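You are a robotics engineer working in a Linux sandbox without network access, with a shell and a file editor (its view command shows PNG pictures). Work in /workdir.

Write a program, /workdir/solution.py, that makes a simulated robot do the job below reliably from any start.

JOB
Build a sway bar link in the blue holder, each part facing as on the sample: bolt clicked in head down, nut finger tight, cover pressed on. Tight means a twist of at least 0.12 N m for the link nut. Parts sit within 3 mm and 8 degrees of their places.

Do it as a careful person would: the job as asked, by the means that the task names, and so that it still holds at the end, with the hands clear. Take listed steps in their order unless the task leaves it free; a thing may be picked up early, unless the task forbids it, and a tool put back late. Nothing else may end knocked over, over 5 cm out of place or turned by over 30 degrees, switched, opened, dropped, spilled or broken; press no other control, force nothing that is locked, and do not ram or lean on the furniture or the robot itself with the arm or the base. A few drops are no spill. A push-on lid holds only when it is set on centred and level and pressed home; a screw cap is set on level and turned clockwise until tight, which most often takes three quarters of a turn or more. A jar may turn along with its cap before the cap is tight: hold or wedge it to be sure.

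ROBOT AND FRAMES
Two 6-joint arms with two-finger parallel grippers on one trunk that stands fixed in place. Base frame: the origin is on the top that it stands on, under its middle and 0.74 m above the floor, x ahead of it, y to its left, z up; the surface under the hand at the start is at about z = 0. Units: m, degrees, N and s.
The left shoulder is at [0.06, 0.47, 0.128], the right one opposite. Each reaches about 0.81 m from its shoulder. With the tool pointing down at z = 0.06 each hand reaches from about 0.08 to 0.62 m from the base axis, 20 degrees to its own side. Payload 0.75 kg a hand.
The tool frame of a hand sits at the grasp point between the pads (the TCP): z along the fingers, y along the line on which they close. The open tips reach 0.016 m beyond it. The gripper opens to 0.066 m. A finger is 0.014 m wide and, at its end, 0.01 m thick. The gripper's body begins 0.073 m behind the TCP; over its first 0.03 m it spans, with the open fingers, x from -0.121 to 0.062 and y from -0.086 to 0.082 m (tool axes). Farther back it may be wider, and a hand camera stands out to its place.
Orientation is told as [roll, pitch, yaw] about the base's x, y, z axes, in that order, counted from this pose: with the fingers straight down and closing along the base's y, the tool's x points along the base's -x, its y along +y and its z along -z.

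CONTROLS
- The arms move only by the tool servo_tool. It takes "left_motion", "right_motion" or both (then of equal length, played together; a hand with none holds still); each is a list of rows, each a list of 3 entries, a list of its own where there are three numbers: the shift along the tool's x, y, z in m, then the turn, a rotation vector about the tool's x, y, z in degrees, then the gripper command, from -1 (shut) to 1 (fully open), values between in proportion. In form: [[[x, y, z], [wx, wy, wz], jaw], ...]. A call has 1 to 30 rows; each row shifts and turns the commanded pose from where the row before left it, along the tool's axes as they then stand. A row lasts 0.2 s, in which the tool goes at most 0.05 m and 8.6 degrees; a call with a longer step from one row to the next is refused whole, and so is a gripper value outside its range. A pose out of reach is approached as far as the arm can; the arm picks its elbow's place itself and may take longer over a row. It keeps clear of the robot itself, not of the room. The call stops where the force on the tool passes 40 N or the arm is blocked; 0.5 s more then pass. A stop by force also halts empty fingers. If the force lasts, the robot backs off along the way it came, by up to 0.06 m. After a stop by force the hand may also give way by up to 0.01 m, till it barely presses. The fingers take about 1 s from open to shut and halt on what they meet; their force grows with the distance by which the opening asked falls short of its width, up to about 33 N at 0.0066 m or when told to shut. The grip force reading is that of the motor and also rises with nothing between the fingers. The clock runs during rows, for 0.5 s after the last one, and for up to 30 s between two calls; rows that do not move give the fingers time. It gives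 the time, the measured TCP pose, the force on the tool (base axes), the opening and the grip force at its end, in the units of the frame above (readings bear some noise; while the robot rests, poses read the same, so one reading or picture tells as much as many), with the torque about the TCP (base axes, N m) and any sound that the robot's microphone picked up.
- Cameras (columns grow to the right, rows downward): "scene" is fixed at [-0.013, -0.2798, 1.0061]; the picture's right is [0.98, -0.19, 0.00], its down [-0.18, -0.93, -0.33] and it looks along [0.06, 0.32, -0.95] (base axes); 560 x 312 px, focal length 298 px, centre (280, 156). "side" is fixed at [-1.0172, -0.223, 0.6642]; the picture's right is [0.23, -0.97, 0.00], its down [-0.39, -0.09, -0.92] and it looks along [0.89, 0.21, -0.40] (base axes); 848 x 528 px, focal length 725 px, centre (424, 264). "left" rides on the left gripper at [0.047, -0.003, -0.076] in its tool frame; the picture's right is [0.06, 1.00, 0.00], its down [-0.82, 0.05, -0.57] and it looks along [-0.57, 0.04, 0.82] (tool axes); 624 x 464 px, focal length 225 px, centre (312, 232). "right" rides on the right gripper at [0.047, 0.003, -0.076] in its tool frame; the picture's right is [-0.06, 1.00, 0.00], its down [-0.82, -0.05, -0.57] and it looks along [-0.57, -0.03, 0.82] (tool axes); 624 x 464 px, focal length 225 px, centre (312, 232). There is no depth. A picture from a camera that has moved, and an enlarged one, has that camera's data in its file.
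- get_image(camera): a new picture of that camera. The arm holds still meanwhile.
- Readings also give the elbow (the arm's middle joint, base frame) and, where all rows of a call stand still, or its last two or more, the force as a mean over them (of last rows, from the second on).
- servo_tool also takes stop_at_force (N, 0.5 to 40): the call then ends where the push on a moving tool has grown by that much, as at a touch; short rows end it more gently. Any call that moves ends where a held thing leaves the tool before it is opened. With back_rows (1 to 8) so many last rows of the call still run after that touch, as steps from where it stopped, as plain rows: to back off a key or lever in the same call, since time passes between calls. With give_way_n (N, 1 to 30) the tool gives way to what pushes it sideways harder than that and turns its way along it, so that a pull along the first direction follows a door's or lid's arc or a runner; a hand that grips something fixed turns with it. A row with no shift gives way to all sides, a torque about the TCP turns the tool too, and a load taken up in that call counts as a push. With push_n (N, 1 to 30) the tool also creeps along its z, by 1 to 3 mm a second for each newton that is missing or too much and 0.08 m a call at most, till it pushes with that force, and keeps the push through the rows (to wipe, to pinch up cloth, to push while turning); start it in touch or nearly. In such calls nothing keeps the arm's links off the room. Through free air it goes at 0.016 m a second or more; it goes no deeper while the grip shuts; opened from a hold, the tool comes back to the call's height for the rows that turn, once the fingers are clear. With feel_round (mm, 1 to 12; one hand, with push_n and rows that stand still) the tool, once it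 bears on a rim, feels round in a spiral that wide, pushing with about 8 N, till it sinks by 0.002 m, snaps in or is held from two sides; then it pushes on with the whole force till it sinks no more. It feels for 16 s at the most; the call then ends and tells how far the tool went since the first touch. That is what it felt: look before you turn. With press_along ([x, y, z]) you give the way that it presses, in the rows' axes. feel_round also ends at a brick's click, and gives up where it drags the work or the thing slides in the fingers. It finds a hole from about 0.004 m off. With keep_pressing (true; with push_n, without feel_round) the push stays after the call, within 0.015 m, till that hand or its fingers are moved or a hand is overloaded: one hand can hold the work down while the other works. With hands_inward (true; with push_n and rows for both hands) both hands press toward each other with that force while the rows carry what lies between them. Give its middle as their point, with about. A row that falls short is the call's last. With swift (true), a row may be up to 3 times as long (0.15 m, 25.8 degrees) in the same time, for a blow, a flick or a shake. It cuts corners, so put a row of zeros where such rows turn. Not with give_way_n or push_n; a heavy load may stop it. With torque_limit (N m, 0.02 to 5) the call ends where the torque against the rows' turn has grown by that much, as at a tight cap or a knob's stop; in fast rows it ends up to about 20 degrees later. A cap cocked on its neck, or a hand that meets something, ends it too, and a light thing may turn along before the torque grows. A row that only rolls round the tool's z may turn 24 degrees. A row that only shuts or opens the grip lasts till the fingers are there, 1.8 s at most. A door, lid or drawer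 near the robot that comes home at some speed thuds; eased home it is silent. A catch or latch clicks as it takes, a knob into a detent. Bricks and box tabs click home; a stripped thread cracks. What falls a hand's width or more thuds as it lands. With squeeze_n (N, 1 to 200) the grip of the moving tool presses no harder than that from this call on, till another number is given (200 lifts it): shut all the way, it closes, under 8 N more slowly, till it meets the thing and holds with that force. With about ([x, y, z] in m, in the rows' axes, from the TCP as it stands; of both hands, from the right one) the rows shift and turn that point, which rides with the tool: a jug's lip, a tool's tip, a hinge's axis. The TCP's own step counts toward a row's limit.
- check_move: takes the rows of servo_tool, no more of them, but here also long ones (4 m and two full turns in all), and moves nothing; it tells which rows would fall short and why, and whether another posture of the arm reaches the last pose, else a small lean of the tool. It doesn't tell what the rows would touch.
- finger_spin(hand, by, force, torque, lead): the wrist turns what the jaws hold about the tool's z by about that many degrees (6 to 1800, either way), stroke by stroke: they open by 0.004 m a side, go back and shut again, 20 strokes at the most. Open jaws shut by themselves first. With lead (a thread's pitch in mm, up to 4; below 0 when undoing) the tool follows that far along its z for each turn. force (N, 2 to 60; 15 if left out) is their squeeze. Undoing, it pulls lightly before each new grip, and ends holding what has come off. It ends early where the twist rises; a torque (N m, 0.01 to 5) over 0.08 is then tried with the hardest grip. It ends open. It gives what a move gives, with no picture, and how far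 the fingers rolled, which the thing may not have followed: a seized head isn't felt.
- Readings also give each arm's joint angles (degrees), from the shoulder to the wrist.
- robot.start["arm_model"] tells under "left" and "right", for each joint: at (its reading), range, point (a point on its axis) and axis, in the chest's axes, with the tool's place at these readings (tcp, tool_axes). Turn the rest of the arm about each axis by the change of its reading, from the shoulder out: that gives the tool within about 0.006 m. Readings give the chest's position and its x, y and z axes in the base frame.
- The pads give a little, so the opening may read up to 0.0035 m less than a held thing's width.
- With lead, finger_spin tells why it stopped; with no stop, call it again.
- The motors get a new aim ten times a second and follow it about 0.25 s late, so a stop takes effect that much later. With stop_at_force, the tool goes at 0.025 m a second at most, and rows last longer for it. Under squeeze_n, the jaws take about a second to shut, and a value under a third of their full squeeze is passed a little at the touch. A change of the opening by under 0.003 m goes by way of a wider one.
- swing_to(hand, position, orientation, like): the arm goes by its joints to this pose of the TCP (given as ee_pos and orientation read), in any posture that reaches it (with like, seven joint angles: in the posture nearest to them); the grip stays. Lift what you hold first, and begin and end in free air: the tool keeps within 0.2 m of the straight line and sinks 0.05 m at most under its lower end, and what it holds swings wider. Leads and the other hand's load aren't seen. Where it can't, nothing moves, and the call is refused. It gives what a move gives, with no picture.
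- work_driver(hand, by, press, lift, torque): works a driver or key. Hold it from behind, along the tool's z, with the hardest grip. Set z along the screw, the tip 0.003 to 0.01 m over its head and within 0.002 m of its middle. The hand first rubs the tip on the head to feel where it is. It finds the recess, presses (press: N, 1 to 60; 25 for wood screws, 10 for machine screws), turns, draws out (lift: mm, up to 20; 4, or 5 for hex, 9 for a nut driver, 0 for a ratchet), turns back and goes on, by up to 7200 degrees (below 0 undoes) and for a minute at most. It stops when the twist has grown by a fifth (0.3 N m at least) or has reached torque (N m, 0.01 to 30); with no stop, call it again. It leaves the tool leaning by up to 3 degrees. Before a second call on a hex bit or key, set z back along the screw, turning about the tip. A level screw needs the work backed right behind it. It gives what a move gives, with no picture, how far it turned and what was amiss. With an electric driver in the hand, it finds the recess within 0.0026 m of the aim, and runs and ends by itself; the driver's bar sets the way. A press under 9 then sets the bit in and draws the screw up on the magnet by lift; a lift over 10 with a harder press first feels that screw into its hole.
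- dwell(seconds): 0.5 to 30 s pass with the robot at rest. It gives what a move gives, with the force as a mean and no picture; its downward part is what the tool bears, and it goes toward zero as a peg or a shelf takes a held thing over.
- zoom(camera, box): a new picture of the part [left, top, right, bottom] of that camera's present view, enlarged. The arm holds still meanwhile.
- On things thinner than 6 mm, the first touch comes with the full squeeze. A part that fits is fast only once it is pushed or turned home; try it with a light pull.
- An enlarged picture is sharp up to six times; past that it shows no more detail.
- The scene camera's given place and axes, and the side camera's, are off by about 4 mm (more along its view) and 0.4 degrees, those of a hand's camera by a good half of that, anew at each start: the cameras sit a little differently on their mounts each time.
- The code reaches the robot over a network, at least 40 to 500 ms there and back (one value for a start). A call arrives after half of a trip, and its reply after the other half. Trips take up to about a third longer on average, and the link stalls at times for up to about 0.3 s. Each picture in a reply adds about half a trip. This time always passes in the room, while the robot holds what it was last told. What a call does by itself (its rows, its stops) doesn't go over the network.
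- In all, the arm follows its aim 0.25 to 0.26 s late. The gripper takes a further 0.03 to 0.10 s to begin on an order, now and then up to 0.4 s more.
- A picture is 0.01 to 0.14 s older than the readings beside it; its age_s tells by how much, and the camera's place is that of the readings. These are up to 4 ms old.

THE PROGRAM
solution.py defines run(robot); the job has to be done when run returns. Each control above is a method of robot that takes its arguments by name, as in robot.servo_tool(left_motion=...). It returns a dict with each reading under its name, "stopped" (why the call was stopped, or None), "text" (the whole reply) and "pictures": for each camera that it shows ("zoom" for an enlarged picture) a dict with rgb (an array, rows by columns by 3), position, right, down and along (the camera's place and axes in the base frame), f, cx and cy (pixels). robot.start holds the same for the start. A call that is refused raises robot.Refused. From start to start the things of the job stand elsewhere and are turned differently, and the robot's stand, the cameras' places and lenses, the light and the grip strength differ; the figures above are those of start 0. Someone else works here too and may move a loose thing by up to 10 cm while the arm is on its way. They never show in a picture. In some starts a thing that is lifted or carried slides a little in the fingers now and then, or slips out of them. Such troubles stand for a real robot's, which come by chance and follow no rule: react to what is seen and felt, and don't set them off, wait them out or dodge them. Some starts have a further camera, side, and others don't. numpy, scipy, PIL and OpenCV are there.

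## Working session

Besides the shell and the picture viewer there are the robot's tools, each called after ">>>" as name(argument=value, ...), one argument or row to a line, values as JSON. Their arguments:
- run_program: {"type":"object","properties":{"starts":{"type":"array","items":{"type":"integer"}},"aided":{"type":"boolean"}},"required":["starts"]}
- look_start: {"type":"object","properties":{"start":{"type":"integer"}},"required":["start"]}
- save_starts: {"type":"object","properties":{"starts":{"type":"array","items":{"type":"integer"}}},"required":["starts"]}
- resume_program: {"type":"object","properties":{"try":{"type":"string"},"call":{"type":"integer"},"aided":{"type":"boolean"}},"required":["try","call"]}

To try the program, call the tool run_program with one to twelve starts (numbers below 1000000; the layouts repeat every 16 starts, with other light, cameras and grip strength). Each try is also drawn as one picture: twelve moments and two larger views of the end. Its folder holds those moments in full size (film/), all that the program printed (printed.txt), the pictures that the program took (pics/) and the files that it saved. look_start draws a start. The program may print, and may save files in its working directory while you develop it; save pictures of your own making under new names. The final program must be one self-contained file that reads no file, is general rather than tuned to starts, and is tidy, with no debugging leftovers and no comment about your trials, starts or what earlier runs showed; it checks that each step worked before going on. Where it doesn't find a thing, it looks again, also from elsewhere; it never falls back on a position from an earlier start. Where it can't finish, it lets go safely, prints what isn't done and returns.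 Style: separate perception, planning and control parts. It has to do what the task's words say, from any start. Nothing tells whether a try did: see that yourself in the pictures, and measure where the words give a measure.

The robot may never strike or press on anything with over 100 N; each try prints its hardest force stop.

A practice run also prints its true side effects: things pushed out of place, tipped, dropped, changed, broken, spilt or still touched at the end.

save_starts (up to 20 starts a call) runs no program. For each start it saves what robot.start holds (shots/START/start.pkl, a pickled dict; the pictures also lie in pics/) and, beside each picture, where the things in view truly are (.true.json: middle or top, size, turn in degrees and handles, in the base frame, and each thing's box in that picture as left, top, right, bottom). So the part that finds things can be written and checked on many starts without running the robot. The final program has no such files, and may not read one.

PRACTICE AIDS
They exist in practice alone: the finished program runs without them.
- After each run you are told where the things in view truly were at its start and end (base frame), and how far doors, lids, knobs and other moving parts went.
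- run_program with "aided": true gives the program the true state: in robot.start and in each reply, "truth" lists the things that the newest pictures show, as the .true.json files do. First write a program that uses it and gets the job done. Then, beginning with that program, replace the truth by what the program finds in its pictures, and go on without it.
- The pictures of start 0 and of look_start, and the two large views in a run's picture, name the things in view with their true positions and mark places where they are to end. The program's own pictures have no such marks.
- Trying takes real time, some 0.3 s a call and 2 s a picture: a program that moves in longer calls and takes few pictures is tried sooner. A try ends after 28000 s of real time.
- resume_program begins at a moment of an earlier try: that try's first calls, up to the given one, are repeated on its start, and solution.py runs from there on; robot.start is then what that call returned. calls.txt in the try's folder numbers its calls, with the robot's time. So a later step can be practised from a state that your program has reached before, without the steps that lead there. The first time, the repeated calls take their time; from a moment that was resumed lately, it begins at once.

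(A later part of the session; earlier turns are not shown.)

```bash
cd /workdir && sed -n 1,560p solution.py
```

```text
"""Builds a sway bar link in the blue holder: bolt, washers, bushings, spacer, nut and cover.

Perception fits models of the parts and fixtures to the edges in the cameras' pictures, and learns from them where
the hands truly are. Planning chooses grasps, postures and free ways. Control moves the arms, checks every step and
gets over what goes wrong. Lengths are in metres and angles in radians, unless a line says otherwise.
"""

import re
from contextlib import suppress
from itertools import islice, product

import numpy as np
import cv2
from scipy.linalg import block_diag
from scipy.spatial.distance import cdist
from scipy.spatial.transform import Rotation

MM = 0.001
DEG = np.pi / 180
UP = np.array([0.0, 0.0, 1.0])


# ======================================================================
# Geometry
# ======================================================================

def norm(v):
    return float(np.linalg.norm(v))


def unit(v):
    return np.asarray(v, float) / max(norm(v), 1e-12)


def flat(v):
    return np.array([v[0], v[1], 0.0])


def heading(angle):
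    return np.array([np.cos(angle), np.sin(angle), 0.0])


def wrap(angle, period=2 * np.pi):
    return (angle + period / 2) % period - period / 2


def angle_between(a, b):
    return float(np.arccos(np.clip(unit(a) @ unit(b), -1, 1)))


def rot(vector):
    return cv2.Rodrigues(np.asarray(vector, float))[0]


def rotvec(matrix):
    return Rotation.from_matrix(matrix).as_rotvec()


def rot_y(a):
    c, s = np.cos(a), np.sin(a)
    return np.array([[c, 0, s], [0, 1, 0], [-s, 0, c]])


def rot_z(a):
    c, s = np.cos(a), np.sin(a)
    return np.array([[c, -s, 0], [s, c, 0], [0, 0, 1]])


def turn_onto(a, b):
    """The shortest rotation that takes direction a to direction b."""
    axis = np.cross(a, b)
    if norm(axis) < 1e-9:
        axis = np.cross(a, [1, 0, 0] if abs(unit(a)[0]) < 0.9 else [0, 1, 0])
    return rot(unit(axis) * angle_between(a, b))


class Pose:
    """A rigid transform; a * b chains two, and calling one maps points."""

    def __init__(self, R=None, p=(0, 0, 0)):
        self.R = np.eye(3) if R is None else np.array(R, float)
        self.p = np.array(p, float)

    def __mul__(self, other):
        return Pose(self.R @ other.R, self.R @ other.p + self.p)

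    def __call__(self, points):
        return np.asarray(points, float) @ self.R.T + self.p

    @property
    def inv(self):
        return Pose(self.R.T, -self.R.T @ self.p)

    @property
    def axis(self):
        return self.R[:, 2]

    @property
    def yaw(self):
        return float(np.arctan2(self.R[1, 0], self.R[0, 0]))

    def moved(self, shift):
        return Pose(self.R, self.p + shift)

    def nudged(self, step):
        return Pose(rot(step[3:]) @ self.R, self.p + step[:3])

    def minus(self, other):
        """The step with which other.nudged gives this pose."""
        return np.r_[self.p - other.p, rotvec(self.R @ other.R.T)]

    def toward(self, other, share):
        return self.nudged(share * other.minus(self))


def pose_along(axis, point):
    return Pose(turn_onto(UP, axis), point)


# ======================================================================
# Geometry: the arms' joints
# ======================================================================

SIDES = ("left", "right")
SHOULDER = {"left": np.array([0.06, 0.47, 0.128]), "right": np.array([0.06, -0.47, 0.128])}
HAND_CAMERA = {"left": (0.047, -0.003, -0.076), "right": (0.047, 0.003, -0.076)}
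UPPER_ARM, UPPER_ARM_BEND = np.hypot(0.3, 0.05955), np.arctan2(0.05955, 0.3)
FOREARM, HAND_LENGTH = 0.3, 0.1997
JOINT_LOW = np.array([-175, -104, 2, -175, -105, -175]) * DEG
JOINT_HIGH = np.array([175, 70, 178, 175, 126, 175]) * DEG
FULL_WIDTH = 0.066
DOWN = np.diag([-1.0, 1.0, -1.0])


def elbow_at(side, q):
    return SHOULDER[side] + rot_z(q[0]) @ rot_y(q[1] + UPPER_ARM_BEND)[:, 2] * UPPER_ARM


def wrist_radius(q):
    """How far the wrist is from the waist's axis."""
    return UPPER_ARM * np.sin(q[1] + UPPER_ARM_BEND) + FOREARM * np.sin(q[1] + q[2])


def tool_at(side, q):
    forearm = rot_z(q[0]) @ rot_y(q[1] + q[2])
    R = forearm @ rot_z(q[3]) @ rot_y(q[4]) @ rot_z(q[5])
    return Pose(R, elbow_at(side, q) + forearm[:, 2] * FOREARM + R[:, 2] * HAND_LENGTH)


def joints_for(side, pose):
    """The joint angles, elbow up and wrist bent down, that put the tool at a pose; None beyond reach."""
    wrist = pose.p - pose.axis * HAND_LENGTH - SHOULDER[side]
    waist, out = np.arctan2(wrist[1], wrist[0]), np.hypot(wrist[0], wrist[1])
    cosine = (wrist @ wrist - UPPER_ARM ** 2 - FOREARM ** 2) / (2 * UPPER_ARM * FOREARM)
    if abs(cosine) > 1:
        return None
    bend = np.arccos(cosine)
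    lean = np.arctan2(out, wrist[2]) - np.arctan2(FOREARM * np.sin(bend), UPPER_ARM + FOREARM * cosine)
    M = (rot_z(waist) @ rot_y(lean + bend)).T @ pose.R
    return np.array([waist, lean - UPPER_ARM_BEND, bend + UPPER_ARM_BEND, np.arctan2(M[1, 2], M[0, 2]),
                     np.arccos(np.clip(M[2, 2], -1, 1)), np.arctan2(M[2, 1], -M[2, 0])])


def told_pose(reply, side):
    R = Rotation.from_euler("xyz", reply[side + "_orientation"], degrees=True).as_matrix() @ DOWN
    return Pose(R, reply[side + "_ee_pos"])


def grip_axes(yaw, pitch=0.0):
    """Tool axes that point down, turned by yaw; with pitch the wrist leans to the hand camera's side."""
    return rot_z(yaw) @ rot_y(-pitch) @ DOWN


def joint_slope(side, q, point):
    """How a point of the tool moves for a turn of each joint."""
    here = tool_at(side, q)(point)
    return np.transpose([(tool_at(side, q + step)(point) - here) / 1e-6 for step in np.eye(6) * 1e-6])


# ======================================================================
# Perception: solid models of the things, and their edges as seen from an eye
# ======================================================================

class Lathe:
    """A solid of revolution about z from a counter-clockwise (r, z) outline in mm."""

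    CELL = 0.1 * MM

    def __init__(self, outline, at=(0, 0), crease=24 * DEG):
        self.outline = np.array(outline, float) * MM
        self.at = np.r_[at, 0.0] * MM
        side = np.roll(self.outline, -1, axis=0) - self.outline
        self.length = np.linalg.norm(side, axis=1)
        self.normal = np.c_[side[:, 1], -side[:, 0]] / self.length[:, None]
        self.sharp = (self.normal * np.roll(self.normal, 1, axis=0)).sum(1) < np.cos(crease)
        self.low = self.outline[:, 1].min()
        cells = np.round((self.outline - [0, self.low]) / self.CELL).astype(np.int32) + [0, 4]
        solid = np.zeros(cells.max(0)[::-1] + 5, np.uint8)
        cv2.fillPoly(solid, [cells], 1)
        self.solid = cv2.erode(solid, np.ones((3, 3))).astype(bool)

    def inside(self, points):
        q = points - self.at
        i = np.clip((q[..., 2] - self.low) / self.CELL + 4.5, 0, self.solid.shape[0] - 1).astype(int)
        j = np.minimum(np.hypot(q[..., 0], q[..., 1]) / self.CELL + 0.5, self.solid.shape[1] - 1).astype(int)
        return self.solid[i, j]

    def edges(self, eye, step):
        eye = eye - self.at
        reach, bearing = np.hypot(eye[0], eye[1]), np.arctan2(eye[1], eye[0])
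        points, tangents = [], []
        for k, (r, z) in enumerate(self.outline):
            if r > 0:
                a = bearing + np.linspace(0, 2 * np.pi, max(12, int(2 * np.pi * r / step)), endpoint=False)
                front = [nr * (reach * np.cos(a - bearing) - r) + nz * (eye[2] - z) > 0
                         for nr, nz in (self.normal[k - 1], self.normal[k])]
                a = a[(front[0] | front[1]) if self.sharp[k] else (front[0] != front[1])]
                points.append(np.c_[r * np.cos(a), r * np.sin(a), np.full(len(a), z)])
                tangents.append(np.c_[-np.sin(a), np.cos(a), 0 * a])
            nr, nz = self.normal[k]
            grazing = (nr * r + nz * (z - eye[2])) / (nr * reach) if nr * reach > 1e-9 else 2
            if abs(grazing) < 1:
                n = max(1, int(self.length[k] / step))
                side = self.outline[(k + 1) % len(self.outline)] - (r, z)
                rz = (r, z) + np.outer((np.arange(n) + 0.5) / n, side)
                for a in (bearing - np.arccos(grazing), bearing + np.arccos(grazing)):
                    points.append(np.outer(rz[:, 0], heading(a)) + np.outer(rz[:, 1], UP))
                    tangents.append(np.tile(unit(side[0] * heading(a) + side[1] * UP), (n, 1)))
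        return np.vstack(points) + self.at, np.vstack(tangents)


class Wire:
    """Straight edges that hide nothing."""

    def __init__(self, corners):
        corners = np.array(corners, float) * MM
        self.lines = list(zip(corners[:-1], corners[1:]))

    def inside(self, points):
        return np.zeros(points.shape[:-1], bool)

    def edges(self, eye, step):
        points, tangents = [], []
        for a, b in self.lines:
            n = max(1, int(norm(b - a) / step))
            points.append(a + np.outer((np.arange(n) + 0.5) / n, b - a))
            tangents.append(np.tile(unit(b - a), (n, 1)))
        return np.vstack(points), np.vstack(tangents)


class Prism(Wire):
    """A convex solid between a counter-clockwise polygon at one height and the same or another one above, in mm."""

    def __init__(self, polygon, low, high, top=None, skin=0.12 * MM):
        below = np.c_[polygon, np.full(len(polygon), low)] * MM
        above = np.c_[polygon if top is None else top, np.full(len(polygon), high)] * MM
        sides = np.cross(np.roll(below, -1, axis=0) - below, above - below)
        self.normal = np.vstack([sides / np.linalg.norm(sides, axis=1)[:, None], -UP, UP])
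        self.offset = (self.normal * np.vstack([below, below[0], above[0]])).sum(1) - skin
        self.lines = list(zip(below, above))
        for ring in (below, above):
            self.lines += list(zip(ring, np.roll(ring, -1, axis=0)))

    def inside(self, points):
        return (points @ self.normal.T < self.offset).all(-1)


class Placed:
    """A shape at a pose, as one solid of a larger shape."""

    def __init__(self, shape, pose):
        self.shape, self.pose, self.back = shape, pose, pose.inv

    def inside(self, points):
        return self.shape.inside(self.back(points))

    def edges(self, eye, step):
        points, tangents = self.shape.edges(self.back(eye), step)
        return self.pose(points), tangents @ self.pose.R.T


class Shape:
    """Solids, less pockets, in the thing's own frame."""

    MARCH = np.r_[0.3:3:0.3, 3:30:0.7, 30:60:2.0, 60:200:6] * MM

    def __init__(self, solids, pockets=()):
        self.solids, self.pockets = list(solids), list(pockets)
        points = np.vstack([s.edges(np.array([1.0, 0.3, 1.0]), 3 * MM)[0] for s in self.solids])
        self.low, self.high = points.min(0), points.max(0)
        self.size = norm(self.high - self.low)

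    def inside(self, points):
        filled = np.any([s.inside(points) for s in self.solids], axis=0)
        for pocket in self.pockets:
            filled &= ~pocket.inside(points)
        return filled

    def hides(self, points, eye, march=None):
        """Which of the points this shape hides from the eye."""
        march = self.MARCH[self.MARCH < self.size] if march is None else march
        way = eye - points
        way /= np.linalg.norm(way, axis=1)[:, None]
        return self.inside(points[:, None] + march[:, None] * way[:, None]).any(1)

    def edges(self, eye, step):
        found = [s.edges(eye, step) for s in self.solids + self.pockets]
        points, tangents = (np.vstack(x) for x in zip(*found))
        seen = ~self.hides(points, eye)
        return points[seen], tangents[seen]


def hexagon(across_flats, at=(0, 0), turn=30 * DEG):
    return [heading(turn + k * 60 * DEG)[:2] * across_flats / np.sqrt(3) + at for k in range(6)]


def rectangle(width, length):
    return [(x * width / 2, y * length / 2) for x, y in ((1, -1), (1, 1), (-1, 1), (-1, -1))]


def post(radius, low, high, at=(0, 0)):
    return Lathe([(0, low), (radius, low), (radius, high), (0, high)], at)


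# ======================================================================
# Perception: pictures, and fitting a model's edges to them
# ======================================================================

class View:
    """A picture with its lens and the pose that its camera is believed to have."""

    def __init__(self, picture, source=None):
        self.source, self.q = source, None
        self.rgb = np.ascontiguousarray(picture["rgb"])
        self.f = float(picture["f"])
        self.centre = np.array([picture["cx"], picture["cy"]], float)
        self.size = np.array(self.rgb.shape[1::-1])
        axes = np.array([picture["right"], picture["down"], picture["along"]], float).T
        self.told = Pose(Rotation.from_matrix(axes).as_matrix(), picture["position"])
        self.pose = self.told
        self.blind = np.zeros(self.rgb.shape[:2], bool)
        self.tone = np.sqrt(self.rgb.astype(np.float32) + 6)
        self.blurred = {}

    def pixels(self, points):
        q = self.pose.inv(points)
        return self.centre + self.f * q[..., :2] / np.maximum(q[..., 2:], 1e-3)

    def ray(self, pixel):
        pixel = np.asarray(pixel, float)
        return np.concatenate([(pixel - self.centre) / self.f, np.ones_like(pixel[..., :1])], -1) @ self.pose.R.T

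    def at_height(self, pixel, z):
        way = self.ray(pixel)
        return self.pose.p + way * (z - self.pose.p[2]) / way[..., 2:]

    def pixel_size(self, point):
        return max(self.pose.inv(point)[2], 0.02) / self.f

    def shows(self, points, margin=2):
        uv = self.pixels(points)
        ok = (uv > margin).all(-1) & (uv < self.size - margin).all(-1)
        ij = np.clip(uv, 0, self.size - 1).astype(int)
        return ok & ~self.blind[ij[..., 1], ij[..., 0]]

    def sample(self, uv, blur):
        if blur not in self.blurred:
            self.blurred[blur] = cv2.GaussianBlur(self.tone, (0, 0), blur)
        uv = (uv - 0.5).astype(np.float32)
        return cv2.remap(self.blurred[blur], uv[..., 0], uv[..., 1], cv2.INTER_LINEAR,
                         borderMode=cv2.BORDER_REPLICATE)


class Fit:
    """A fitted pose in the base frame and in the camera's, the share of edges that were found, and how firm it is."""

    def __init__(self, view, pose, score=0.0, information=None, count=0):
        self.pose, self.seen, self.score, self.count = pose, view.pose.inv * pose, score, count
        self.information = np.zeros((6, 6)) if information is None else information

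    def worth(self):
        return self.score * np.sqrt(self.count)


def best_of(fits):
    return max(fits, key=lambda fit: fit.score)


def spread(shift, tilt, spin=None, axis=UP):
    """The information matrix of a pose that is known to so many m and radians."""
    information = np.zeros((6, 6))
    information[:3, :3] = np.diag(1 / np.broadcast_to(shift, 3) ** 2)
    along = np.outer(axis, axis)
    information[3:, 3:] = (np.eye(3) - along) / tilt ** 2 + along / (spin or tilt) ** 2
    return information


def pinned(point, pose, shift):
    """The information matrix of a pose of which one point is known to so many m."""
    slope = np.c_[np.eye(3), -np.cross(np.eye(3), point - pose.p)]
    return slope.T @ slope / shift ** 2


def visible_edges(view, shape, pose, hiders=(), spacing=5):
    """Points on the edges that the view shows of a shape, with their pixels and normals there."""
    step = spacing * view.pixel_size(pose((shape.low + shape.high) / 2))
    points, tangents = shape.edges(pose.inv(view.pose.p), min(step, shape.size / 25))
    points, tangents = pose(points), tangents @ pose.R.T
    keep = view.shows(points)
    for hider in hiders:
        keep &= ~hider(points, view.pose.p)
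    points, tangents = points[keep], tangents[keep]
    uv = view.pixels(points)
    along = view.pixels(points + 1e-4 * tangents) - uv
    length = np.maximum(np.linalg.norm(along, axis=1), 1e-9)
    keep = np.diff(np.cumsum(np.minimum(1.3 * length / length.max(initial=1e-9), 1)).astype(int), prepend=0) > 0
    return points[keep], uv[keep], (np.c_[-along[:, 1], along[:, 0]] / length[:, None])[keep]


def hidden_by(shape, pose):
    """A test of which points a shape at a pose hides from an eye."""
    def test(points, eye):
        if len(points) == 0:
            return np.zeros(0, bool)
        local, eye = pose.inv(points), pose.inv(eye)
        way = eye - local
        way /= np.linalg.norm(way, axis=1)[:, None]
        nearest = (((shape.low + shape.high) / 2 - local) * way).sum(1)
        march = nearest[:, None] + np.linspace(-0.5, 0.5, 60) * shape.size
        return (shape.inside(local[:, None] + march[..., None] * way[:, None]) & (march > 0.3 * MM)).any(1)
    return test


def edge_strength(view, uv, normals, reach, stride=1.0):
    """How strongly the picture changes across each edge point, at offsets along its normal."""
    offsets = np.arange(-reach - 1, reach + 2) * stride
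    line = uv[:, None] + offsets[:, None] * normals[:, None]
    side = 1.5 * np.c_[normals[:, 1], -normals[:, 0]][:, None]
    blur = 0.7 if stride < 1.5 else 1.5
    middle, left, right = (view.sample(line + k * side, blur) for k in (0, -1, 1))
    profile = (middle + left + right) / 3
    across = np.linalg.norm(profile[:, 2:] - profile[:, :-2], axis=2) / 2
    along = np.linalg.norm(left - right, axis=2)[:, 1:-1] / 3 * stride
    return offsets[1:-1], np.maximum(across - 0.7 * along, 0)


def find_edges(view, uv, normals, scatter):
    """For each edge point the offset of the likeliest edge along its normal, and a weight of 0 to 1."""
    stride = max(1.0, scatter / 5)
    offsets, strength = edge_strength(view, uv, normals, int(2.5 * scatter / stride) + 2, stride)
    before, here, after = strength[:, :-2], strength[:, 1:-1], strength[:, 2:]
    peak = (here >= before) & (here > after)
    clear = np.maximum(here - 0.5 * np.median(strength, axis=1)[:, None], 0)
    worth = peak * clear / (clear + EDGE_CONTRAST)
    best = (worth * np.exp(-0.5 * (offsets[1:-1] / (1.3 * scatter)) ** 2)).argmax(1)
    rows = np.arange(len(uv))
    a, b, c = before[rows, best], here[rows, best], after[rows, best]
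    fine = np.clip(0.5 * (a - c) / np.minimum(a - 2 * b + c, -1e-6), -0.5, 0.5)
    return offsets[1:-1][best] + fine * stride, worth[rows, best]


EDGE_CONTRAST = 0.2


def edge_jacobian(view, points, normals, origin):
    """Pixels by which edge points move along their normals for a step of the pose about origin."""
    q = view.pose.inv(points)
    slope = np.c_[normals, -(normals * q[:, :2]).sum(1) / q[:, 2]] * view.f / q[:, 2:]
    slope = slope @ view.pose.R.T
    return np.c_[slope, np.cross(points - origin, slope)]


def fit_edges(view, shape, pose, prior, scatters=(6, 4, 2.5, 1.5, 1.2), hiders=(), anchor=None):
    """Refine a pose until the shape's edges lie on the picture's; prior ties it to the anchor."""
    anchor = anchor or pose
    information, score, points = np.zeros((6, 6)), 0.0, []
    for scatter in scatters:
        points, uv, normals = visible_edges(view, shape, pose, hiders)
        if len(points) < 12:
            return Fit(view, pose)
        found, worth = find_edges(view, uv, normals, scatter)
        jacobian = edge_jacobian(view, points, normals, pose.p)
        drift, step = pose.minus(anchor), np.zeros(6)
        noise = max(0.35, 0.25 * scatter) ** 2 * max(1.0, len(points) / 30)
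        for _ in range(6):
            miss = found - jacobian @ step
            weight = worth / (1 + (miss / (0.6 * scatter)) ** 2) ** 2
            information = jacobian.T @ (jacobian * weight[:, None]) / noise
            step = np.linalg.solve(information + prior, jacobian.T @ (weight * found) / noise - prior @ drift)
        pose = pose.nudged(step)
        score = float(np.mean(worth * np.exp(-0.5 * (found - jacobian @ step) ** 2)))
    return Fit(view, pose, score, information, len(points))


def slide_to_edges(view, shape, pose, reach, hiders=(), keep=3):
    """The best places for a shape when it is slid across the picture by up to reach (m)."""
    points, uv, normals = visible_edges(view, shape, pose, hiders, spacing=7)
    if len(points) < 12:
        return [pose]
    middle = points.mean(0)
    scale = view.pixel_size(middle)
    shrink = float(np.clip(shape.size / scale / 130, 1, 4))
    low, high = (np.clip(x, 0, view.size).astype(int) for x in (uv.min(0) - reach / scale - 16, uv.max(0) + reach / scale + 16))
    small = cv2.resize(view.tone[low[1]:high[1], low[0]:high[0]], None, fx=1 / shrink, fy=1 / shrink, interpolation=cv2.INTER_AREA)
    small = cv2.GaussianBlur(small, (0, 0), 0.7)
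    gx, gy = (cv2.Sobel(small, cv2.CV_32F, *d) / 8 for d in ((1, 0), (0, 1)))
    span = int(reach / scale / shrink) + 1
    total = np.zeros((2 * span + 1, 2 * span + 1), np.float32)
    sector = np.round(np.arctan2(normals[:, 1], normals[:, 0]) / (np.pi / 8)).astype(int) % 8
    for k in np.unique(sector):
        c, s = np.cos(k * np.pi / 8), np.sin(k * np.pi / 8)
        across = np.linalg.norm(gx * c + gy * s, axis=2) - np.linalg.norm(gy * c - gx * s, axis=2)
        across = np.maximum(across, 0)
        layer = cv2.GaussianBlur(across / (across + 1.5 * EDGE_CONTRAST), (0, 0), 1.0)
        layer = np.pad(layer.astype(np.float32), span + 1)
        for u, v in ((uv[sector == k] - low) / shrink).astype(int) + 1:
            total += layer[v:v + 2 * span + 1, u:u + 2 * span + 1]
    peaks = np.argwhere(total == cv2.dilate(total, np.ones((5, 5))))
    peaks = peaks[np.argsort(-total[peaks[:, 0], peaks[:, 1]])][:keep]
    return [pose.moved(view.pose.R[:, :2] @ (peak[::-1] - span) * shrink * scale) for peak in peaks]


def locate(view, shape, pose, prior, reach, hiders=(), keep=3):
    """Search within reach of a pose and return the best fit."""
    return max((fit_edges(view, shape, start, prior, hiders=hiders)
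                for start in slide_to_edges(view, shape, pose, reach, hiders, keep)), key=Fit.worth)


def shaken(view, shape, fit, prior, steps, hiders=(), anchor=None):
    """The best of a fit and those begun some steps away, which may free it of a shadow's or a highlight's edge."""
    for step in steps:
        fit = max(fit, fit_edges(view, shape, fit.pose.nudged(step), prior, hiders=hiders, anchor=anchor), key=Fit.worth)
    return fit


def depth_shakes(view, pose, share=0.025):
    return [np.r_[sign * share * (pose.p - view.pose.p), 0, 0, 0] for sign in (1, -1)]


def turn_shakes(angle):
    return [sign * angle * np.eye(6)[k] for k in (3, 4) for sign in (1, -1)]


def rod_shakes(view, pose):
    """Steps for a long part: turning either way across its axis, along it, and toward the camera or away."""
    sight_line = unit(pose.p - view.pose.p)
    across = unit(np.cross(pose.axis, sight_line))
    steps = ([np.r_[0, 0, 0, 4 * DEG * axis] for axis in (np.cross(pose.axis, across), across)]
             + [np.r_[shift, 0, 0, 0] for shift in (4 * MM * pose.axis, 2.5 * MM * sight_line)])
    return [sign * step for step in steps for sign in (1, -1)]


# ======================================================================
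# Perception: the things of the job (sizes in mm, z along each part's axis)
# ======================================================================

def bore(radius, low, high):
    pocket = post(radius, low, high)
    pocket.solid = cv2.dilate(pocket.solid.astype(np.uint8), np.ones((5, 5))).astype(bool)
    return pocket
```

```bash
cd /workdir && sed -n 561,1120p solution.py
```

```text
def peg(at, top):
    return Lathe([(0, 9), (7.5, 9), (7.5, 19), (4, 19), (4, top), (0, top)], at)


WASHER_SHAPE = Shape([Lathe([(5.46, -3.56), (12.6, -3.56), (16.62, 0.53), (16.62, 3.52), (15.34, 3.52), (12.29, -1.55),
                             (5.46, -1.55)])])
BUSHING_SHAPE = Shape([Lathe([(6.61, -10.34), (10.58, -10.34), (13.12, -6.19), (14.05, -2.64), (14.05, 4.81), (13.27, 5.75),
                              (9.01, 5.75), (9.01, 9.8), (8.56, 10.3), (6.34, 10.3), (5.27, 8.31), (5.27, -8.31)],
                             crease=48 * DEG)])
SPACER_SHAPE = Shape([Lathe([(5.39, -27.5), (7.56, -27.5), (8.02, -26.9), (8.02, 26.9), (7.56, 27.5), (5.39, 27.5)])])
COVER_SHAPE = Shape([Lathe([(10.8, -8.6), (13.23, -8.6), (13.23, 7.12), (11.7, 8.6), (0, 8.6), (0, 6), (10.8, 6)])])
NUT_SHAPE = Shape([Prism(hexagon(17.08), -4, 4)], [bore(5.37, -4, 4)])
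BOLT_SHAPE = Shape([Prism(hexagon(16.2), -82, -76.5), Prism(hexagon(16.2), -76.5, -75.6, hexagon(13.8)),
                    Lathe([(0, -75.6), (4.75, -75.6), (4.75, 53.4), (4.9, 53.5), (4.9, 80.73), (3.92, 82), (0, 82)])])
BOLT_END = Shape([Lathe([(0, -16.6), (4.9, -16.6), (4.9, 10.73), (3.92, 12), (0, 12)])])
BOLT_HEAD = Shape(BOLT_SHAPE.solids[:2] + [post(4.75, -75.6, -45)])
BOLT_TIP = Pose(None, (0, 0, 0.07))
HOLDER = Shape([Prism(rectangle(69.4, 109.4), 0, 7.7), post(12, 8, 29)]
               + [post(7, 8, 9.3, (0, y)) for y in (-42, 42)]
               + [Prism(hexagon(10, (0, y), 0), 9.3, 14) for y in (-42, 42)],
               [Prism(hexagon(17.1, turn=0), 23, 29, skin=-0.05 * MM)])
HOLDER_STUDS = Shape(HOLDER.solids[1:])
BOARD = Shape([Prism(rectangle(140, 210), 0, 9)])
BOLT_CUP = Shape([Lathe([(10, 9), (14, 9), (14, 34), (10, 34)], (-30, 65))])
BOLT_BOARD = Shape(BOARD.solids + BOLT_CUP.solids + [peg((-30, 0), 33), peg((35, -65), 25)])
NUT_BOARD = Shape(BOARD.solids + [peg((-30, 0), 25), post(8, 9, 11.5, (35, -65))])


class Kind:
    """A kind of part: its shape and colour, and the (tilt in degrees, height in mm) at which it can lie."""

    def __init__(self, name, shape, colour, count, width, rests, two_ended=False):
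        self.name, self.shape, self.colour, self.count = name, shape, colour, count
        self.width, self.rests, self.two_ended = width * MM, rests, two_ended
        self.radius, self.half = max(shape.high[:2]), shape.high[2]


WASHER = Kind("washer", WASHER_SHAPE, "gold", 4, 32, [(0, 3.5), (180, 3.3)])
BUSHING = Kind("bushing", BUSHING_SHAPE, "red", 4, 27, [(0, 10), (180, 10), (90, 13.5), (65, 13), (30, 14), (125, 14)])
SPACER = Kind("spacer", SPACER_SHAPE, "black", 1, 15, [(0, 27.5), (90, 7.5)], two_ended=True)
COVER = Kind("cover", COVER_SHAPE, "yellow", 1, 25, [(0, 8.5), (180, 8.3), (90, 12.5)])
NUT = Kind("nut", NUT_SHAPE, "steel", 1, 17, [(0, 4), (90, 8.5)], two_ended=True)
BOLT = Kind("bolt", BOLT_SHAPE, "steel", 1, 10, [(91, 6.5)])
KINDS = (BUSHING, COVER, SPACER, WASHER, NUT, BOLT)
FLIPPED = rot_y(np.pi)
FIXTURES = {"holder": HOLDER, "bolt board": BOLT_BOARD, "nut board": NUT_BOARD}
SHARED_PEGS = [(BUSHING, Pose(FLIPPED, (0.035, 0.065, 0.0293))), (WASHER, Pose(None, (0.035, 0, 0.0225))),
               (WASHER, Pose(FLIPPED, (-0.03, -0.065, 0.0176)))]
PEGGED = {"bolt board": SHARED_PEGS + [(BOLT, Pose(None, (-0.03, 0.065, 0.091)))],
          "nut board": SHARED_PEGS + [(NUT, Pose(None, (-0.03, 0.065, 0.023)))], "holder": []}
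STUDS = {"holder": [(0, 0, 12, 29), (0, 42, 7, 14), (0, -42, 7, 14)],
         "bolt board": [(-30, 65, 14, 34), (35, 65, 6, 33), (35, 0, 6, 26), (-30, -65, 6, 26), (-30, 0, 7, 33), (35, -65, 7, 25)],
         "nut board": [(-30, 65, 6, 26), (35, 65, 6, 33), (35, 0, 6, 26), (-30, -65, 6, 26), (-30, 0, 7, 25), (35, -65, 8, 12)]}
SAMPLE = Shape([Prism(rectangle(78, 78), 0, 20), Placed(COVER_SHAPE, Pose(None, (0, 0, 0.1795)))])
SAMPLE_BULK = Shape([Prism(rectangle(82, 82), 0, 22), post(20, 22, 192)])
POLE = Shape([Prism(hexagon(38), 95, 600, hexagon(38, (-184, 0))), post(52, 0, 50), post(42, 50, 85), post(30, 85, 112)])
ARM_FOOT = Shape([post(112, 0, 20), post(66, 20, 200), Prism(np.array(rectangle(140, 104)) - (135, 0), 0, 72)])
TIP_Z = 16.7 * MM


def fingertips(width):
    """The outline that the hand's camera shows of its two fingertips, in the tool's frame."""
    outline = np.array([(12.9, 8.9, -5.3), (7.6, 1.85, 16.7), (7.6, 0, 16.7), (-2.8, 0, 16.7), (-8.1, 1.55, -5.3)])
    return Shape([Wire((outline + [0, width / MM / 2, 0]) * [1, sign, 1]) for sign in (-1, 1)])


def fingers(width):
    """A shape that holds both fingers, in the tool's frame."""
    def section(sign, x_low, x_high, y_low, y_high):
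        corners = [(x_high, y_low), (x_high, y_high), (x_low, y_high), (x_low, y_low)]
        return [(x, sign * (y + width / MM / 2)) for x, y in corners][::sign]
    return Shape([Prism(section(sign, -25.5, 30.5, 5.8, 34), -73, 17.2, section(sign, -3.2, 8.0, -0.4, 2.4))
                  for sign in (-1, 1)])


# ======================================================================
# Perception: where the hands and cameras truly are, learnt from the pictures
# ======================================================================

class Unknown:
    """Some numbers that are to be estimated, with a first guess and how far it may be off."""

    def __init__(self, span, sigma, guess):
        self.span, self.sigma = span, np.array(sigma, float)
        self.guess = np.zeros(len(sigma)) + guess
        self.value = self.guess.copy()


class Sighting:
    """A pose that a camera saw: a fixture's, or without a place that of the camera's own fingertips."""

    def __init__(self, view, fit, place, noise):
        self.source, self.q, self.told, self.place = view.source, view.q, view.told, place
        self.seen, self.score = fit.seen, fit.score
        self.weight = np.linalg.cholesky(np.linalg.inv(noise)).T


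def standing(place):
    x, y, yaw = place.value
    return Pose(rot_z(yaw), (x, y, 0))


class Calibration:
    """Joint offsets, camera mounts and the fixtures' places, fitted to all sightings so far."""

    GATE = 6.0

    def __init__(self, start):
        self.unknowns, self.sightings, self.places, self.cover = [], [], {}, np.zeros((0, 0))
        self.footing, self.told_mount = {}, {}
        for side in SIDES:
            tool, camera = told_pose(start, side), View(start["pictures"][side]).told
            self.footing[side] = flat(camera.p - tool(HAND_CAMERA[side]))
            self.told_mount[side] = tool.moved(self.footing[side]).inv * camera
        self.offsets = {side: self.unknown(np.array([1.3, 1.0, 0.9, 3.2, 1.7, 3.0]) * DEG) for side in SIDES}
        self.mounts = {side: self.unknown([4 * MM] * 3 + [0.25 * DEG] * 3) for side in SIDES}
        self.mounts["scene"] = self.unknown([6 * MM] * 3 + [0.5 * DEG] * 3)

    def unknown(self, sigma, guess=0.0):
        self.unknowns.append(Unknown(np.arange(len(sigma)) + len(self.cover), sigma, guess))
        self.cover = block_diag(self.cover, np.diag(np.square(sigma)))
        return self.unknowns[-1]

    def joints(self, reply, side):
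        """An arm's joints as they are read, allowing for the footing by which its camera's told place differs."""
        return joints_for(side, told_pose(reply, side).moved(self.footing[side]))

    def slip(self, side):
        """True less read joint angles."""
        return self.offsets[side].value

    def tool(self, side, q):
        return tool_at(side, q + self.slip(side))

    def mount(self, side):
        return self.told_mount[side].nudged(self.mounts[side].value)

    def camera(self, view):
        if view.source in SIDES:
            return self.tool(view.source, view.q) * self.mount(view.source)
        return view.told.nudged(self.mounts[view.source].value)

    def adopt(self, view):
        """Give a view its camera's true pose."""
        if view.source in SIDES:
            view.q = joints_for(view.source, view.told * self.told_mount[view.source].inv)
        view.pose = self.camera(view)
        return view

    def landmark(self, name):
        return standing(self.places[name])

    def place_landmark(self, name, pose):
        self.places[name] = self.unknown([30 * MM, 30 * MM, 10 * DEG], (pose.p[0], pose.p[1], pose.yaw))

    def slope(self, function, source, place=None):
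        """A function's value, and its derivative by the unknowns of a camera and a place."""
        here = function()
        slope = np.zeros((len(here), len(self.cover)))
        for unknown in filter(None, (self.offsets.get(source), self.mounts[source], place)):
            for k, column in enumerate(unknown.span):
                unknown.value[k] += 1e-6
                slope[:, column] = (function() - here) / 1e-6
                unknown.value[k] -= 1e-6
        return here, slope

    def miss(self, sighting):
        def function():
            if sighting.place is None:
                return (self.mount(sighting.source) * sighting.seen).p
            return (self.camera(sighting) * sighting.seen).minus(standing(sighting.place))
        return self.slope(function, sighting.source, sighting.place)

    def doubt(self, view, name):
        """How far (m) a fixture may lie from where the view's camera expects it."""
        _, slope = self.slope(lambda: self.camera(view).inv(self.landmark(name).p), view.source, self.places[name])
        return float(np.sqrt(np.linalg.eigvalsh(slope @ self.cover @ slope.T)[-1]))

    def learn(self, view, fit, name=None):
        """Take in a fit of a fixture, or of the fingertips, unless it is at odds with all else."""
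        if name is None:
            noise = np.eye(3) * (0.3 * MM) ** 2
        else:
            ray = np.r_[fit.pose.p - view.pose.p, 0, 0, 0]
            scale, tilt = np.array((0.008, 1.0 * DEG) if name == "holder" else (0.003, 0.2 * DEG)) * max(1, 2.5 * norm(ray))
            noise = (np.linalg.inv(fit.information + spread(0.1, 1.0)) + np.outer(ray, ray) * scale ** 2
                     + np.linalg.inv(spread(0.35 * MM, tilt, 0.2 * DEG)))
        sighting = Sighting(view, fit, self.places.get(name), noise)
        miss, slope = self.miss(sighting)
        surprise = np.sqrt(miss @ np.linalg.solve(slope @ self.cover @ slope.T + noise, miss))
        if surprise > self.GATE:
            poorer = [s for s in self.sightings if s.source == view.source and s.place is sighting.place
                      and s.score < fit.score - 0.1]
            self.unlearn(poorer)
            return bool(poorer) and self.learn(view, fit, name)
        self.sightings.append(sighting)
        self.solve()
        view.pose = self.camera(view)
        return True

    def unlearn(self, sightings):
        if sightings:
            self.sightings = [s for s in self.sightings if s not in sightings]
            self.solve()

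    def solve(self):
        prior = np.concatenate([unknown.sigma for unknown in self.unknowns]) ** -2
        for turn in range(3):
            information = np.diag(prior)
            pull = prior * np.concatenate([unknown.guess - unknown.value for unknown in self.unknowns])
            for sighting in self.sightings:
                miss, slope = (sighting.weight @ x for x in self.miss(sighting))
                trust = 1.0 if turn == 0 and sighting is self.sightings[-1] else 1 / (1 + miss @ miss / 25)
                information = information + trust * slope.T @ slope
                pull -= trust * slope.T @ miss
            self.cover = np.linalg.inv(information)
            step = self.cover @ pull
            for unknown in self.unknowns:
                unknown.value += step[unknown.span]


# ======================================================================
# Perception: taking pictures
# ======================================================================

def corners(shape, pose):
    return pose(np.array(np.meshgrid(*zip(shape.low, shape.high))).reshape(3, -1).T)


class Eyes:
    """Takes pictures and gives them their cameras' true poses."""

    def __init__(self, link, calibration, hands):
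        self.link, self.calibration, self.hands = link, calibration, hands
        self.lenses = {name: View(link.start["pictures"][name], name) for name in (*SIDES, "scene")}

    def lens(self, camera):
        """The camera's whole view as it is placed now, for telling what it would show."""
        view = self.lenses[camera]
        view.q = self.hands[camera].q if camera in SIDES else None
        view.pose = self.calibration.camera(view)
        return self.masked(view)

    def masked(self, view):
        if view.source in SIDES:
            tool, mask = self.calibration.tool(view.source, view.q), np.zeros(view.blind.shape, np.uint8)
            for finger in fingers(self.hands[view.source].width).solids:
                outline = view.pixels(tool([a + share * (b - a) for a, b in finger.lines[:4] for share in (0.1, 1)]))
                cv2.fillConvexPoly(mask, cv2.convexHull(outline.astype(np.int32)), 1)
            view.blind = cv2.dilate(mask, np.ones((5, 5))) > 0
        return view

    def taken(self, picture, camera):
        """The view of a new picture, which also tells where its arm has come to rest."""
        view = self.calibration.adopt(View(picture, camera))
        if camera in SIDES:
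            self.hands[camera].q = view.q
        return self.masked(view)

    def whole(self, camera):
        return self.taken(self.link("get_image", camera=camera)["pictures"][camera], camera)

    def enlarged(self, camera, box):
        return self.taken(self.link("zoom", camera=camera, box=[int(round(x)) for x in box])["pictures"]["zoom"], camera)

    def at(self, camera, points, margin):
        """An enlarged picture that holds the points, with a margin (m) around them."""
        lens = self.lens(camera)
        uv = np.clip(lens.pixels(points), 0, lens.size)
        extent = np.ptp(uv, axis=0) + 2 * margin / lens.pixel_size(np.mean(points, axis=0))
        half = np.clip((extent / lens.size).max(), 1 / 6, 1) * lens.size / 2
        middle = np.clip((uv.min(0) + uv.max(0)) / 2, half, lens.size - half)
        return self.enlarged(camera, np.r_[middle - half, middle + half])

    def mosaic(self, camera, points, detail):
        """Enlarged pictures, joined to one that holds the points at so many m a pixel."""
        lens = self.whole(camera)
        gain = float(np.clip(lens.pixel_size(np.mean(points, axis=0)) / detail, 1, 6))
        uv = np.clip(lens.pixels(points), 0, lens.size)
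        low, high, tile = np.floor(uv.min(0)), np.ceil(uv.max(0)), np.round(lens.size / gain)
        wanted = np.zeros(lens.size[::-1], np.uint8)
        cv2.fillConvexPoly(wanted, cv2.convexHull(uv.astype(np.int32)), 1)
        canvas = np.zeros((*np.round((high - low) * gain).astype(int)[::-1], 3), np.uint8)
        filled, centre = np.zeros(canvas.shape[:2], bool), (lens.centre - low) * gain
        for top in np.arange(low[1], high[1] - 2, tile[1] - 1):
            used = np.flatnonzero(wanted[int(top):int(top + tile[1])].any(0))
            for left in np.arange(used[0], used[-1] - 2, tile[0] - 1):
< truncated lines 290-294 >
...warpAffine(np.ones(view.blind.shape, np.float32), warp, canvas.shape[1::-1]) > 0.99
                (u0, v0), (u1, v1) = corner.astype(int), (corner + tile).astype(int)
                exposure = lens.rgb[v0:v1, u0:u1].mean((0, 1)) / np.maximum(view.rgb.mean((0, 1)), 1)
                even = np.clip(view.rgb * exposure, 0, 255).astype(np.uint8)
                canvas[covered] = cv2.warpAffine(even, warp, canvas.shape[1::-1])[covered]
                filled |= covered
        told = lens.told
        view = View(dict(rgb=canvas, f=lens.f * gain, cx=centre[0], cy=centre[1], position=told.p,
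                         right=told.R[:, 0], down=told.R[:, 1], along=told.R[:, 2]), camera)
        self.masked(self.calibration.adopt(view)).blind |= ~filled
        return view


# ======================================================================
# Perception: finding things in a view
# ======================================================================

TABLE_COLOUR = np.array([0.28, 0.47, 0.53], np.float32)
CELL = 2 * MM
PLAN = np.stack(np.meshgrid(np.arange(-0.25, 0.45, CELL), np.arange(-0.45, 0.45, CELL), indexing="ij"), -1)


def disc(radius):
    return cv2.getStructuringElement(cv2.MORPH_ELLIPSE, (2 * int(max(radius, 1)) + 1,) * 2)


def silhouette(view, shape, pose):
    mask = np.zeros(view.blind.shape, np.uint8)
    for solid in shape.solids:
        points = pose(solid.edges(pose.inv(view.pose.p), 10 * MM)[0])
        points = points[view.pose.inv(points)[:, 2] > 0.03]
        if len(points) > 2:
            cv2.fillConvexPoly(mask, cv2.convexHull(np.clip(view.pixels(points), -2e4, 2e4).astype(np.int32)), 1)
    return mask > 0


def colour_masks(view):
    """Which pixels have the colours of the table and of the things on it, once the table's is made the usual one."""
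    smooth = cv2.GaussianBlur(view.rgb.astype(np.float32), (0, 0), 0.7)
    red, green, blue = cv2.split(smooth)
    teal = (green > 1.15 * red + 3) & (blue > 1.1 * red + 3) & (blue < 1.33 * green) & ~view.blind
    table = np.median(smooth[teal], axis=0) if teal.sum() > 500 else 255 * TABLE_COLOUR
    hue, strength, value = cv2.split(cv2.cvtColor(smooth * (TABLE_COLOUR / table), cv2.COLOR_RGB2HSV))
    masks = {"table": (np.abs(hue - 193) < 11) & (strength > 0.3) & (value > 0.2),
             "blue": (hue > 205) & (hue < 238) & (strength > 0.26) & (value > 0.3),
             "wood": (hue > 26) & (hue < 46) & (strength > 0.27) & (strength < 0.6),
             "red": ((hue < 15) | (hue > 340)) & (strength > np.where(value > 0.6, 0.33, 0.45)) & (value > 0.12),
             "yellow": (hue < 80) & (value > 0.45) & (strength > np.select([hue > 54, hue > 47, hue > 42], [0.22, 0.4, 0.6], 1)),
             "gold": (hue < 85) & ((hue > 45) & (strength > 0.33) | (hue > 35) & (strength > 0.56)),
             "black": (value < 0.35) & ((strength < 0.33) | (value < 0.2)),
             "steel": (strength < 0.22) & (value > 0.3),
             "pale": (strength < 0.3) & (value > 0.6)}
    return {name: mask & ~view.blind for name, mask in masks.items()}


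def colour_match(view, mask, shape, pose):
    """How well a mask fills a shape's outline and leaves the border around it empty, 1 at best."""
    inside = silhouette(view, shape, pose)
    border = (cv2.dilate(inside.astype(np.uint8), disc(4 * MM / view.pixel_size(pose.p))) > 0) & ~inside & ~view.blind
    inside &= ~view.blind
    return float(mask[inside].mean() - 0.7 * mask[border].mean()) if inside.any() and border.any() else 0.0


def from_above(view, layer, z, plan=PLAN):
    """A layer of the picture as it falls on the plan of the table, for things at a height."""
    uv = (view.pixels(np.dstack([plan, np.full(plan.shape[:2], z)])) - 0.5).astype(np.float32)
    return cv2.remap(layer.astype(np.float32), uv[..., 0], uv[..., 1], cv2.INTER_LINEAR)


def best_slabs(own, table, shape, count):
    """Poses at which a rectangular plate best covers its own colour with the table around it."""
    half = shape.high[:2] / CELL
    span = np.arange(-int(norm(half)) - 8, int(norm(half)) + 9)
    cells = np.stack(np.meshgrid(span, span, indexing="ij"), -1)
    best, best_yaw = np.full(own.shape, -9.0), np.zeros(own.shape)
    for yaw in np.arange(0, 180, 5) * DEG:
        beyond = (np.abs(cells @ rot_z(yaw)[:2, :2]) - half).max(-1)
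        inside, ring = beyond < 0, (beyond > 1) & (beyond < 7)
        kernel = (inside / inside.sum() - 0.7 * ring / ring.sum()).astype(np.float32)
        score = cv2.filter2D(own - table, -1, kernel, borderType=cv2.BORDER_CONSTANT)
        best_yaw[score > best], best = yaw, np.maximum(best, score)
    found = []
    for _ in range(count):
        cell = np.unravel_index(best.argmax(), best.shape)
        if best[cell] > 0.75:
            found.append(Pose(rot_z(best_yaw[cell]), np.r_[PLAN[cell], 0]))
        best[np.linalg.norm(PLAN - PLAN[cell], axis=-1) < 2 * min(shape.high[:2])] = -9
    return found


def fit_flat(view, shape, pose, reach=8 * MM):
    """Fit a shape that stands level at a known height."""
    loose = view.source in SIDES
    return locate(view, shape, pose, spread((0.02, 0.02, 0.01 if loose else 0.002), (2 if loose else 0.3) * DEG, 5 * DEG),
                  reach, keep=2)


def fit_fixture(view, bare, stocked, pose, doubt, hiders=()):
    """Fit a fixture that a hand's camera may see by doubt (m) from a pose; the parts on it settle what its edges leave open."""
    def apart(a, b):
        return norm(a.pose.minus(b.pose) * np.repeat([1, 0.1], 3)) > 1.5 * MM
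    prior, ray = spread(30 * MM, 5 * DEG), pose.p - view.pose.p
    changes = product((-0.08, 0, 0.08), (-5 * DEG, 0, 5 * DEG)) if doubt > 3 * MM else product((-0.025, 0, 0.025), [0])
    starts = [pose.nudged(np.r_[farther * ray, turn * unit(ray)]) for farther, turn in changes]
    fits = sorted((fit_edges(view, bare, slid, prior, (10, 7, 4, 2.5, 1.5), hiders) for start in starts
                   for slid in slide_to_edges(view, bare, start, 3 * doubt + 3 * MM, hiders, keep=1)), key=Fit.worth)
    rivals = fits[-1:] + [fit for fit in fits if apart(fit, fits[-1])][-1:]
    best = best_of(fit_edges(view, stocked, fit.pose, prior, hiders=hiders) for fit in rivals)
    for step in depth_shakes(view, pose) + turn_shakes(2.5 * DEG):
        fit = fit_edges(view, bare, best.pose.nudged(step), prior, hiders=hiders)
        if apart(fit, best):
            best = best_of([best, fit_edges(view, stocked, fit.pose, prior, (2.5, 1.5, 1.2), hiders)])
    return best


def find_holder(view, masks):
    slabs = best_slabs(from_above(view, masks["blue"], 0.008), from_above(view, masks["table"], 0), HOLDER, 3)
    return max((fit_flat(view, HOLDER, pose) for pose in slabs), key=lambda fit: fit.score, default=None)


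def find_slabs(view, masks):
    return best_slabs(from_above(view, masks["wood"], 0.009), from_above(view, masks["table"], 0), BOARD, 2)


def find_boards(view, masks):
    """Fits of the parts boards by name; what stands on the pegs tells which is which, and which way round."""
    def score(shape, pose):
        return fit_edges(view, shape, pose, spread(0.8 * MM, 0.5 * DEG), (2.5, 1.5, 1.2)).score

    def pegs_match(pose):
        return np.mean([score(kind.shape, pose * place) for kind, place in SHARED_PEGS])

    found = {}
    for slab in find_slabs(view, masks):
        slab = fit_flat(view, BOARD, slab).pose
        pose = max((slab, slab * Pose(rot_z(np.pi))), key=pegs_match)
        nut, cup = score(NUT.shape, pose * PEGGED["nut board"][-1][1]), score(BOLT_CUP, pose)
        if pegs_match(pose) > 0.35 and max(nut - 0.1, cup) > 0.38:
            name = "nut board" if nut > cup + 0.17 else "bolt board"
            found[name] = fit_edges(view, FIXTURES[name], pose, spread(2 * MM, 0.5 * DEG), (2, 1.2))
    return found


def find_sample(view, masks, boards):
    """The sample's foot: a wooden square under a column with red bushings and a yellow cover."""
    def share(mask, z, radius):
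        kernel = disc(radius / CELL).astype(np.float32)
        return cv2.filter2D(from_above(view, mask, z), -1, kernel / kernel.sum())
    wood = masks["wood"].copy()
    for board in boards:
        wood &= ~silhouette(view, BOARD, board)
    foot = share(wood | masks["red"] | masks["gold"], 0.02, 0.038) - share(masks["table"], 0.02, 0.038)
    stack = sum(share(masks[colour], z, 0.008) for colour, z in (("red", 0.05), ("red", 0.15), ("yellow", 0.18)))
    score = foot + 0.4 * stack + 0.3 * share(masks["table"], 0, 0.08)
    cell = np.unravel_index(score.argmax(), score.shape)
    if foot[cell] < 0.3 or stack[cell] < 0.6:
        return None
    fit = best_of(fit_flat(view, SAMPLE, Pose(rot_z(a * DEG), np.r_[PLAN[cell], 0]), 25 * MM) for a in range(0, 90, 10))
    return Pose(rot_z(fit.pose.yaw), flat(fit.pose.p)) if fit.score > 0.35 else None


def find_table(view, masks):
    """Cells of the plan that the view shows to be the table's top."""
    return cv2.morphologyEx((from_above(view, masks["table"], 0) > 0.5).astype(np.uint8), cv2.MORPH_OPEN, disc(3)) > 0


def find_clutter(view, masks, table):
    """Boxes around pale things on the table that have no part in the job, such as the sign."""
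    pale = ((from_above(view, masks["pale"], 0.02) > 0.5) & table).astype(np.uint8)
    pale = cv2.morphologyEx(cv2.morphologyEx(pale, cv2.MORPH_CLOSE, disc(4)), cv2.MORPH_OPEN, disc(5))
    boxes = []
    for outline in cv2.findContours(pale, cv2.RETR_EXTERNAL, cv2.CHAIN_APPROX_SIMPLE)[0]:
        middle, size, turn = cv2.minAreaRect(outline[:, 0, ::-1].astype(np.float32))
        middle = PLAN[0, 0] + np.array(middle) * CELL
        if norm(middle) > 0.08 and max(size) * CELL > 0.05:
            boxes.append((Pose(rot_z(turn * DEG), np.r_[middle, 0.024]), np.r_[np.array(size) * CELL / 2 + 3 * MM, 0.024]))
    return boxes


def blobs(view, mask, kind):
    """(pixel, way across the table) of patches of a mask that are about as large as a part."""
    ground = view.at_height(view.size / 2, 0) if view.ray(view.size / 2)[2] < -0.3 else view.pose(0.3 * UP)
    scale = view.pixel_size(ground)
    mask = cv2.morphologyEx(mask.astype(np.uint8), cv2.MORPH_CLOSE, disc(1.5 * MM / scale))
    if kind is SPACER:
        mask &= 1 - cv2.dilate(cv2.morphologyEx(mask, cv2.MORPH_OPEN, disc(0.018 / scale)), disc(2 * MM / scale))
    mask = cv2.morphologyEx(mask, cv2.MORPH_OPEN, disc((3 if kind is SPACER else 0.7) * MM / scale))
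    found = []
    for outline in cv2.findContours(mask, cv2.RETR_EXTERNAL, cv2.CHAIN_APPROX_SIMPLE)[0]:
        middle, size, turn = cv2.minAreaRect(outline)
        point = view.at_height(middle, 0.015)
        extent = np.array(size) * view.pixel_size(point)
        if view.ray(middle)[2] < -0.2 and 0.45 * kind.width < extent.min() and extent.max() < 1.6 * kind.shape.size:
            along = heading(turn * DEG + (size[1] > size[0]) * np.pi / 2)[:2]
            found.append((np.array(middle) + 0.5, unit(view.at_height(middle + 3 * along, 0.015) - point)))
    return found


def dark_bores(view):
    """(pixel, contrast) of round black spots within a lighter rim, as the mouth of a standing spacer is."""
    plan = cv2.resize(PLAN, None, fx=2, fy=2)
    value = from_above(view, np.where(view.blind, 0, view.rgb.max(2) + 12.0), 2 * SPACER.half, plan)
    core, light = cv2.dilate(value, disc(3)), cv2.dilate(value, disc(1))
    rim = np.min([np.roll(light, np.round(7 * heading(a)[:2]).astype(int), (0, 1)) for a in np.arange(12) * 30 * DEG], axis=0)
    contrast = (1 - core / np.maximum(rim, 1)) * (cv2.erode(value, disc(8)) > 0)
    spots = np.argwhere((contrast > 0.2) & (contrast == cv2.dilate(contrast, disc(6))))
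    return [(view.pixels(np.r_[plan[i, j], 2 * SPACER.half]), float(contrast[i, j])) for i, j in spots]


def resting_poses(view, kind, pixel, floor, way=None):
    """The ways that a part seen at a pixel may lie; floor gives the height of what is under a point."""
    poses = []
    for tilt, height in kind.rests:
        point = view.at_height(pixel, height * MM)
        point = view.at_height(pixel, height * MM + floor(point))
        if tilt % 180 == 0:
            ways = [heading(0)]
        elif way is not None and kind.half > 2 * kind.radius:
            ways = [way] if kind.two_ended else [way, -way]
        else:
            ways = [heading(a * DEG) for a in range(0, 180 if kind.two_ended else 360, 45)]
        poses += [pose_along(np.cos(tilt * DEG) * UP + np.sin(tilt * DEG) * w, point) for w in ways]
    return [pose * Pose(rot_z(a * DEG)) for pose in poses for a in ((0, 20, 40) if kind is NUT else (0,))]


def spins(shape, pose):
    """A pose, and for the nut's corners some more that are turned about its axis."""
    return [pose * Pose(rot_z(a * DEG)) for a in ((0, 20, -20) if shape is NUT.shape else (0,))]


def fit_held(view, shape, pose, hiders=()):
    """Fit a part that the fingers hold, near a pose."""
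    prior = spread(3 * MM, (1 if shape is BOLT_END else 5) * DEG, 20 * DEG, pose.axis)
    return best_of(locate(view, shape, start, prior, 4 * MM, hiders, keep=2) for start in spins(shape, pose))


def fit_swivelled(view, kind, pose, pivot, hiders=()):
    """Fit a part that may have slid in the fingers and turned by any angle about the line between them."""
    def attempt(start):
        return locate(view, kind.shape, start, spread(5 * MM, 10 * DEG, 20 * DEG, start.axis), 9 * MM, hiders, keep=1)
    angles = np.arange(0, 180 if kind in (NUT,) else 360, 15) * DEG
    fits = [attempt(pivot * Pose(rot_y(angle)) * pivot.inv * pose) for angle in angles]
    return best_of(fit_held(view, kind.shape, fit.pose, hiders) for fit in sorted(fits, key=lambda fit: -fit.score)[:3])


def fit_head(view, pose, reach):
    """Fit the bolt to an enlarged picture of its head, with its other end staying where the pose has it."""
    pivot, head = pose(BOLT_TIP.p), -0.079 * UP
    prior = pinned(pivot, pose, 0.1 * MM) + spread(0.01, 3 * DEG, 20 * DEG, pose.axis)
    shank = [lambda points, eye: pose.inv(points)[:, 2] > -0.062]

    def swung(start, place):
        R = turn_onto(start(head) - pivot, place - pivot)
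        return fit_edges(view, BOLT_HEAD, Pose(R @ start.R, pivot + R @ (start.p - pivot)), prior, (2, 1.5, 1.2), shank)

    turned = [pose * Pose(rot_z(a * DEG)) for a in range(-30, 30, 8)]
    rough = best_of(swung(start, slid(head)) for start in turned
                    for slid in slide_to_edges(view, BOLT_HEAD, start, reach, shank, keep=2)).pose
    across = unit(np.cross(view.pose.R[:, 0], pose.axis))
    return best_of(swung(rough, rough(head) + shift * MM * across) for shift in np.arange(-2.8, 3, 0.4))


def best_fit(view, kind, poses, hiders=(), height=4 * MM, tilt=12 * DEG):
    """The best fit of a part from several first guesses."""
    def refine(pose, anchor, scatters):
        prior = spread((0.01, 0.01, height), tilt, 20 * DEG, anchor.axis)
        return fit_edges(view, kind.shape, pose, prior, scatters, hiders, anchor)
```

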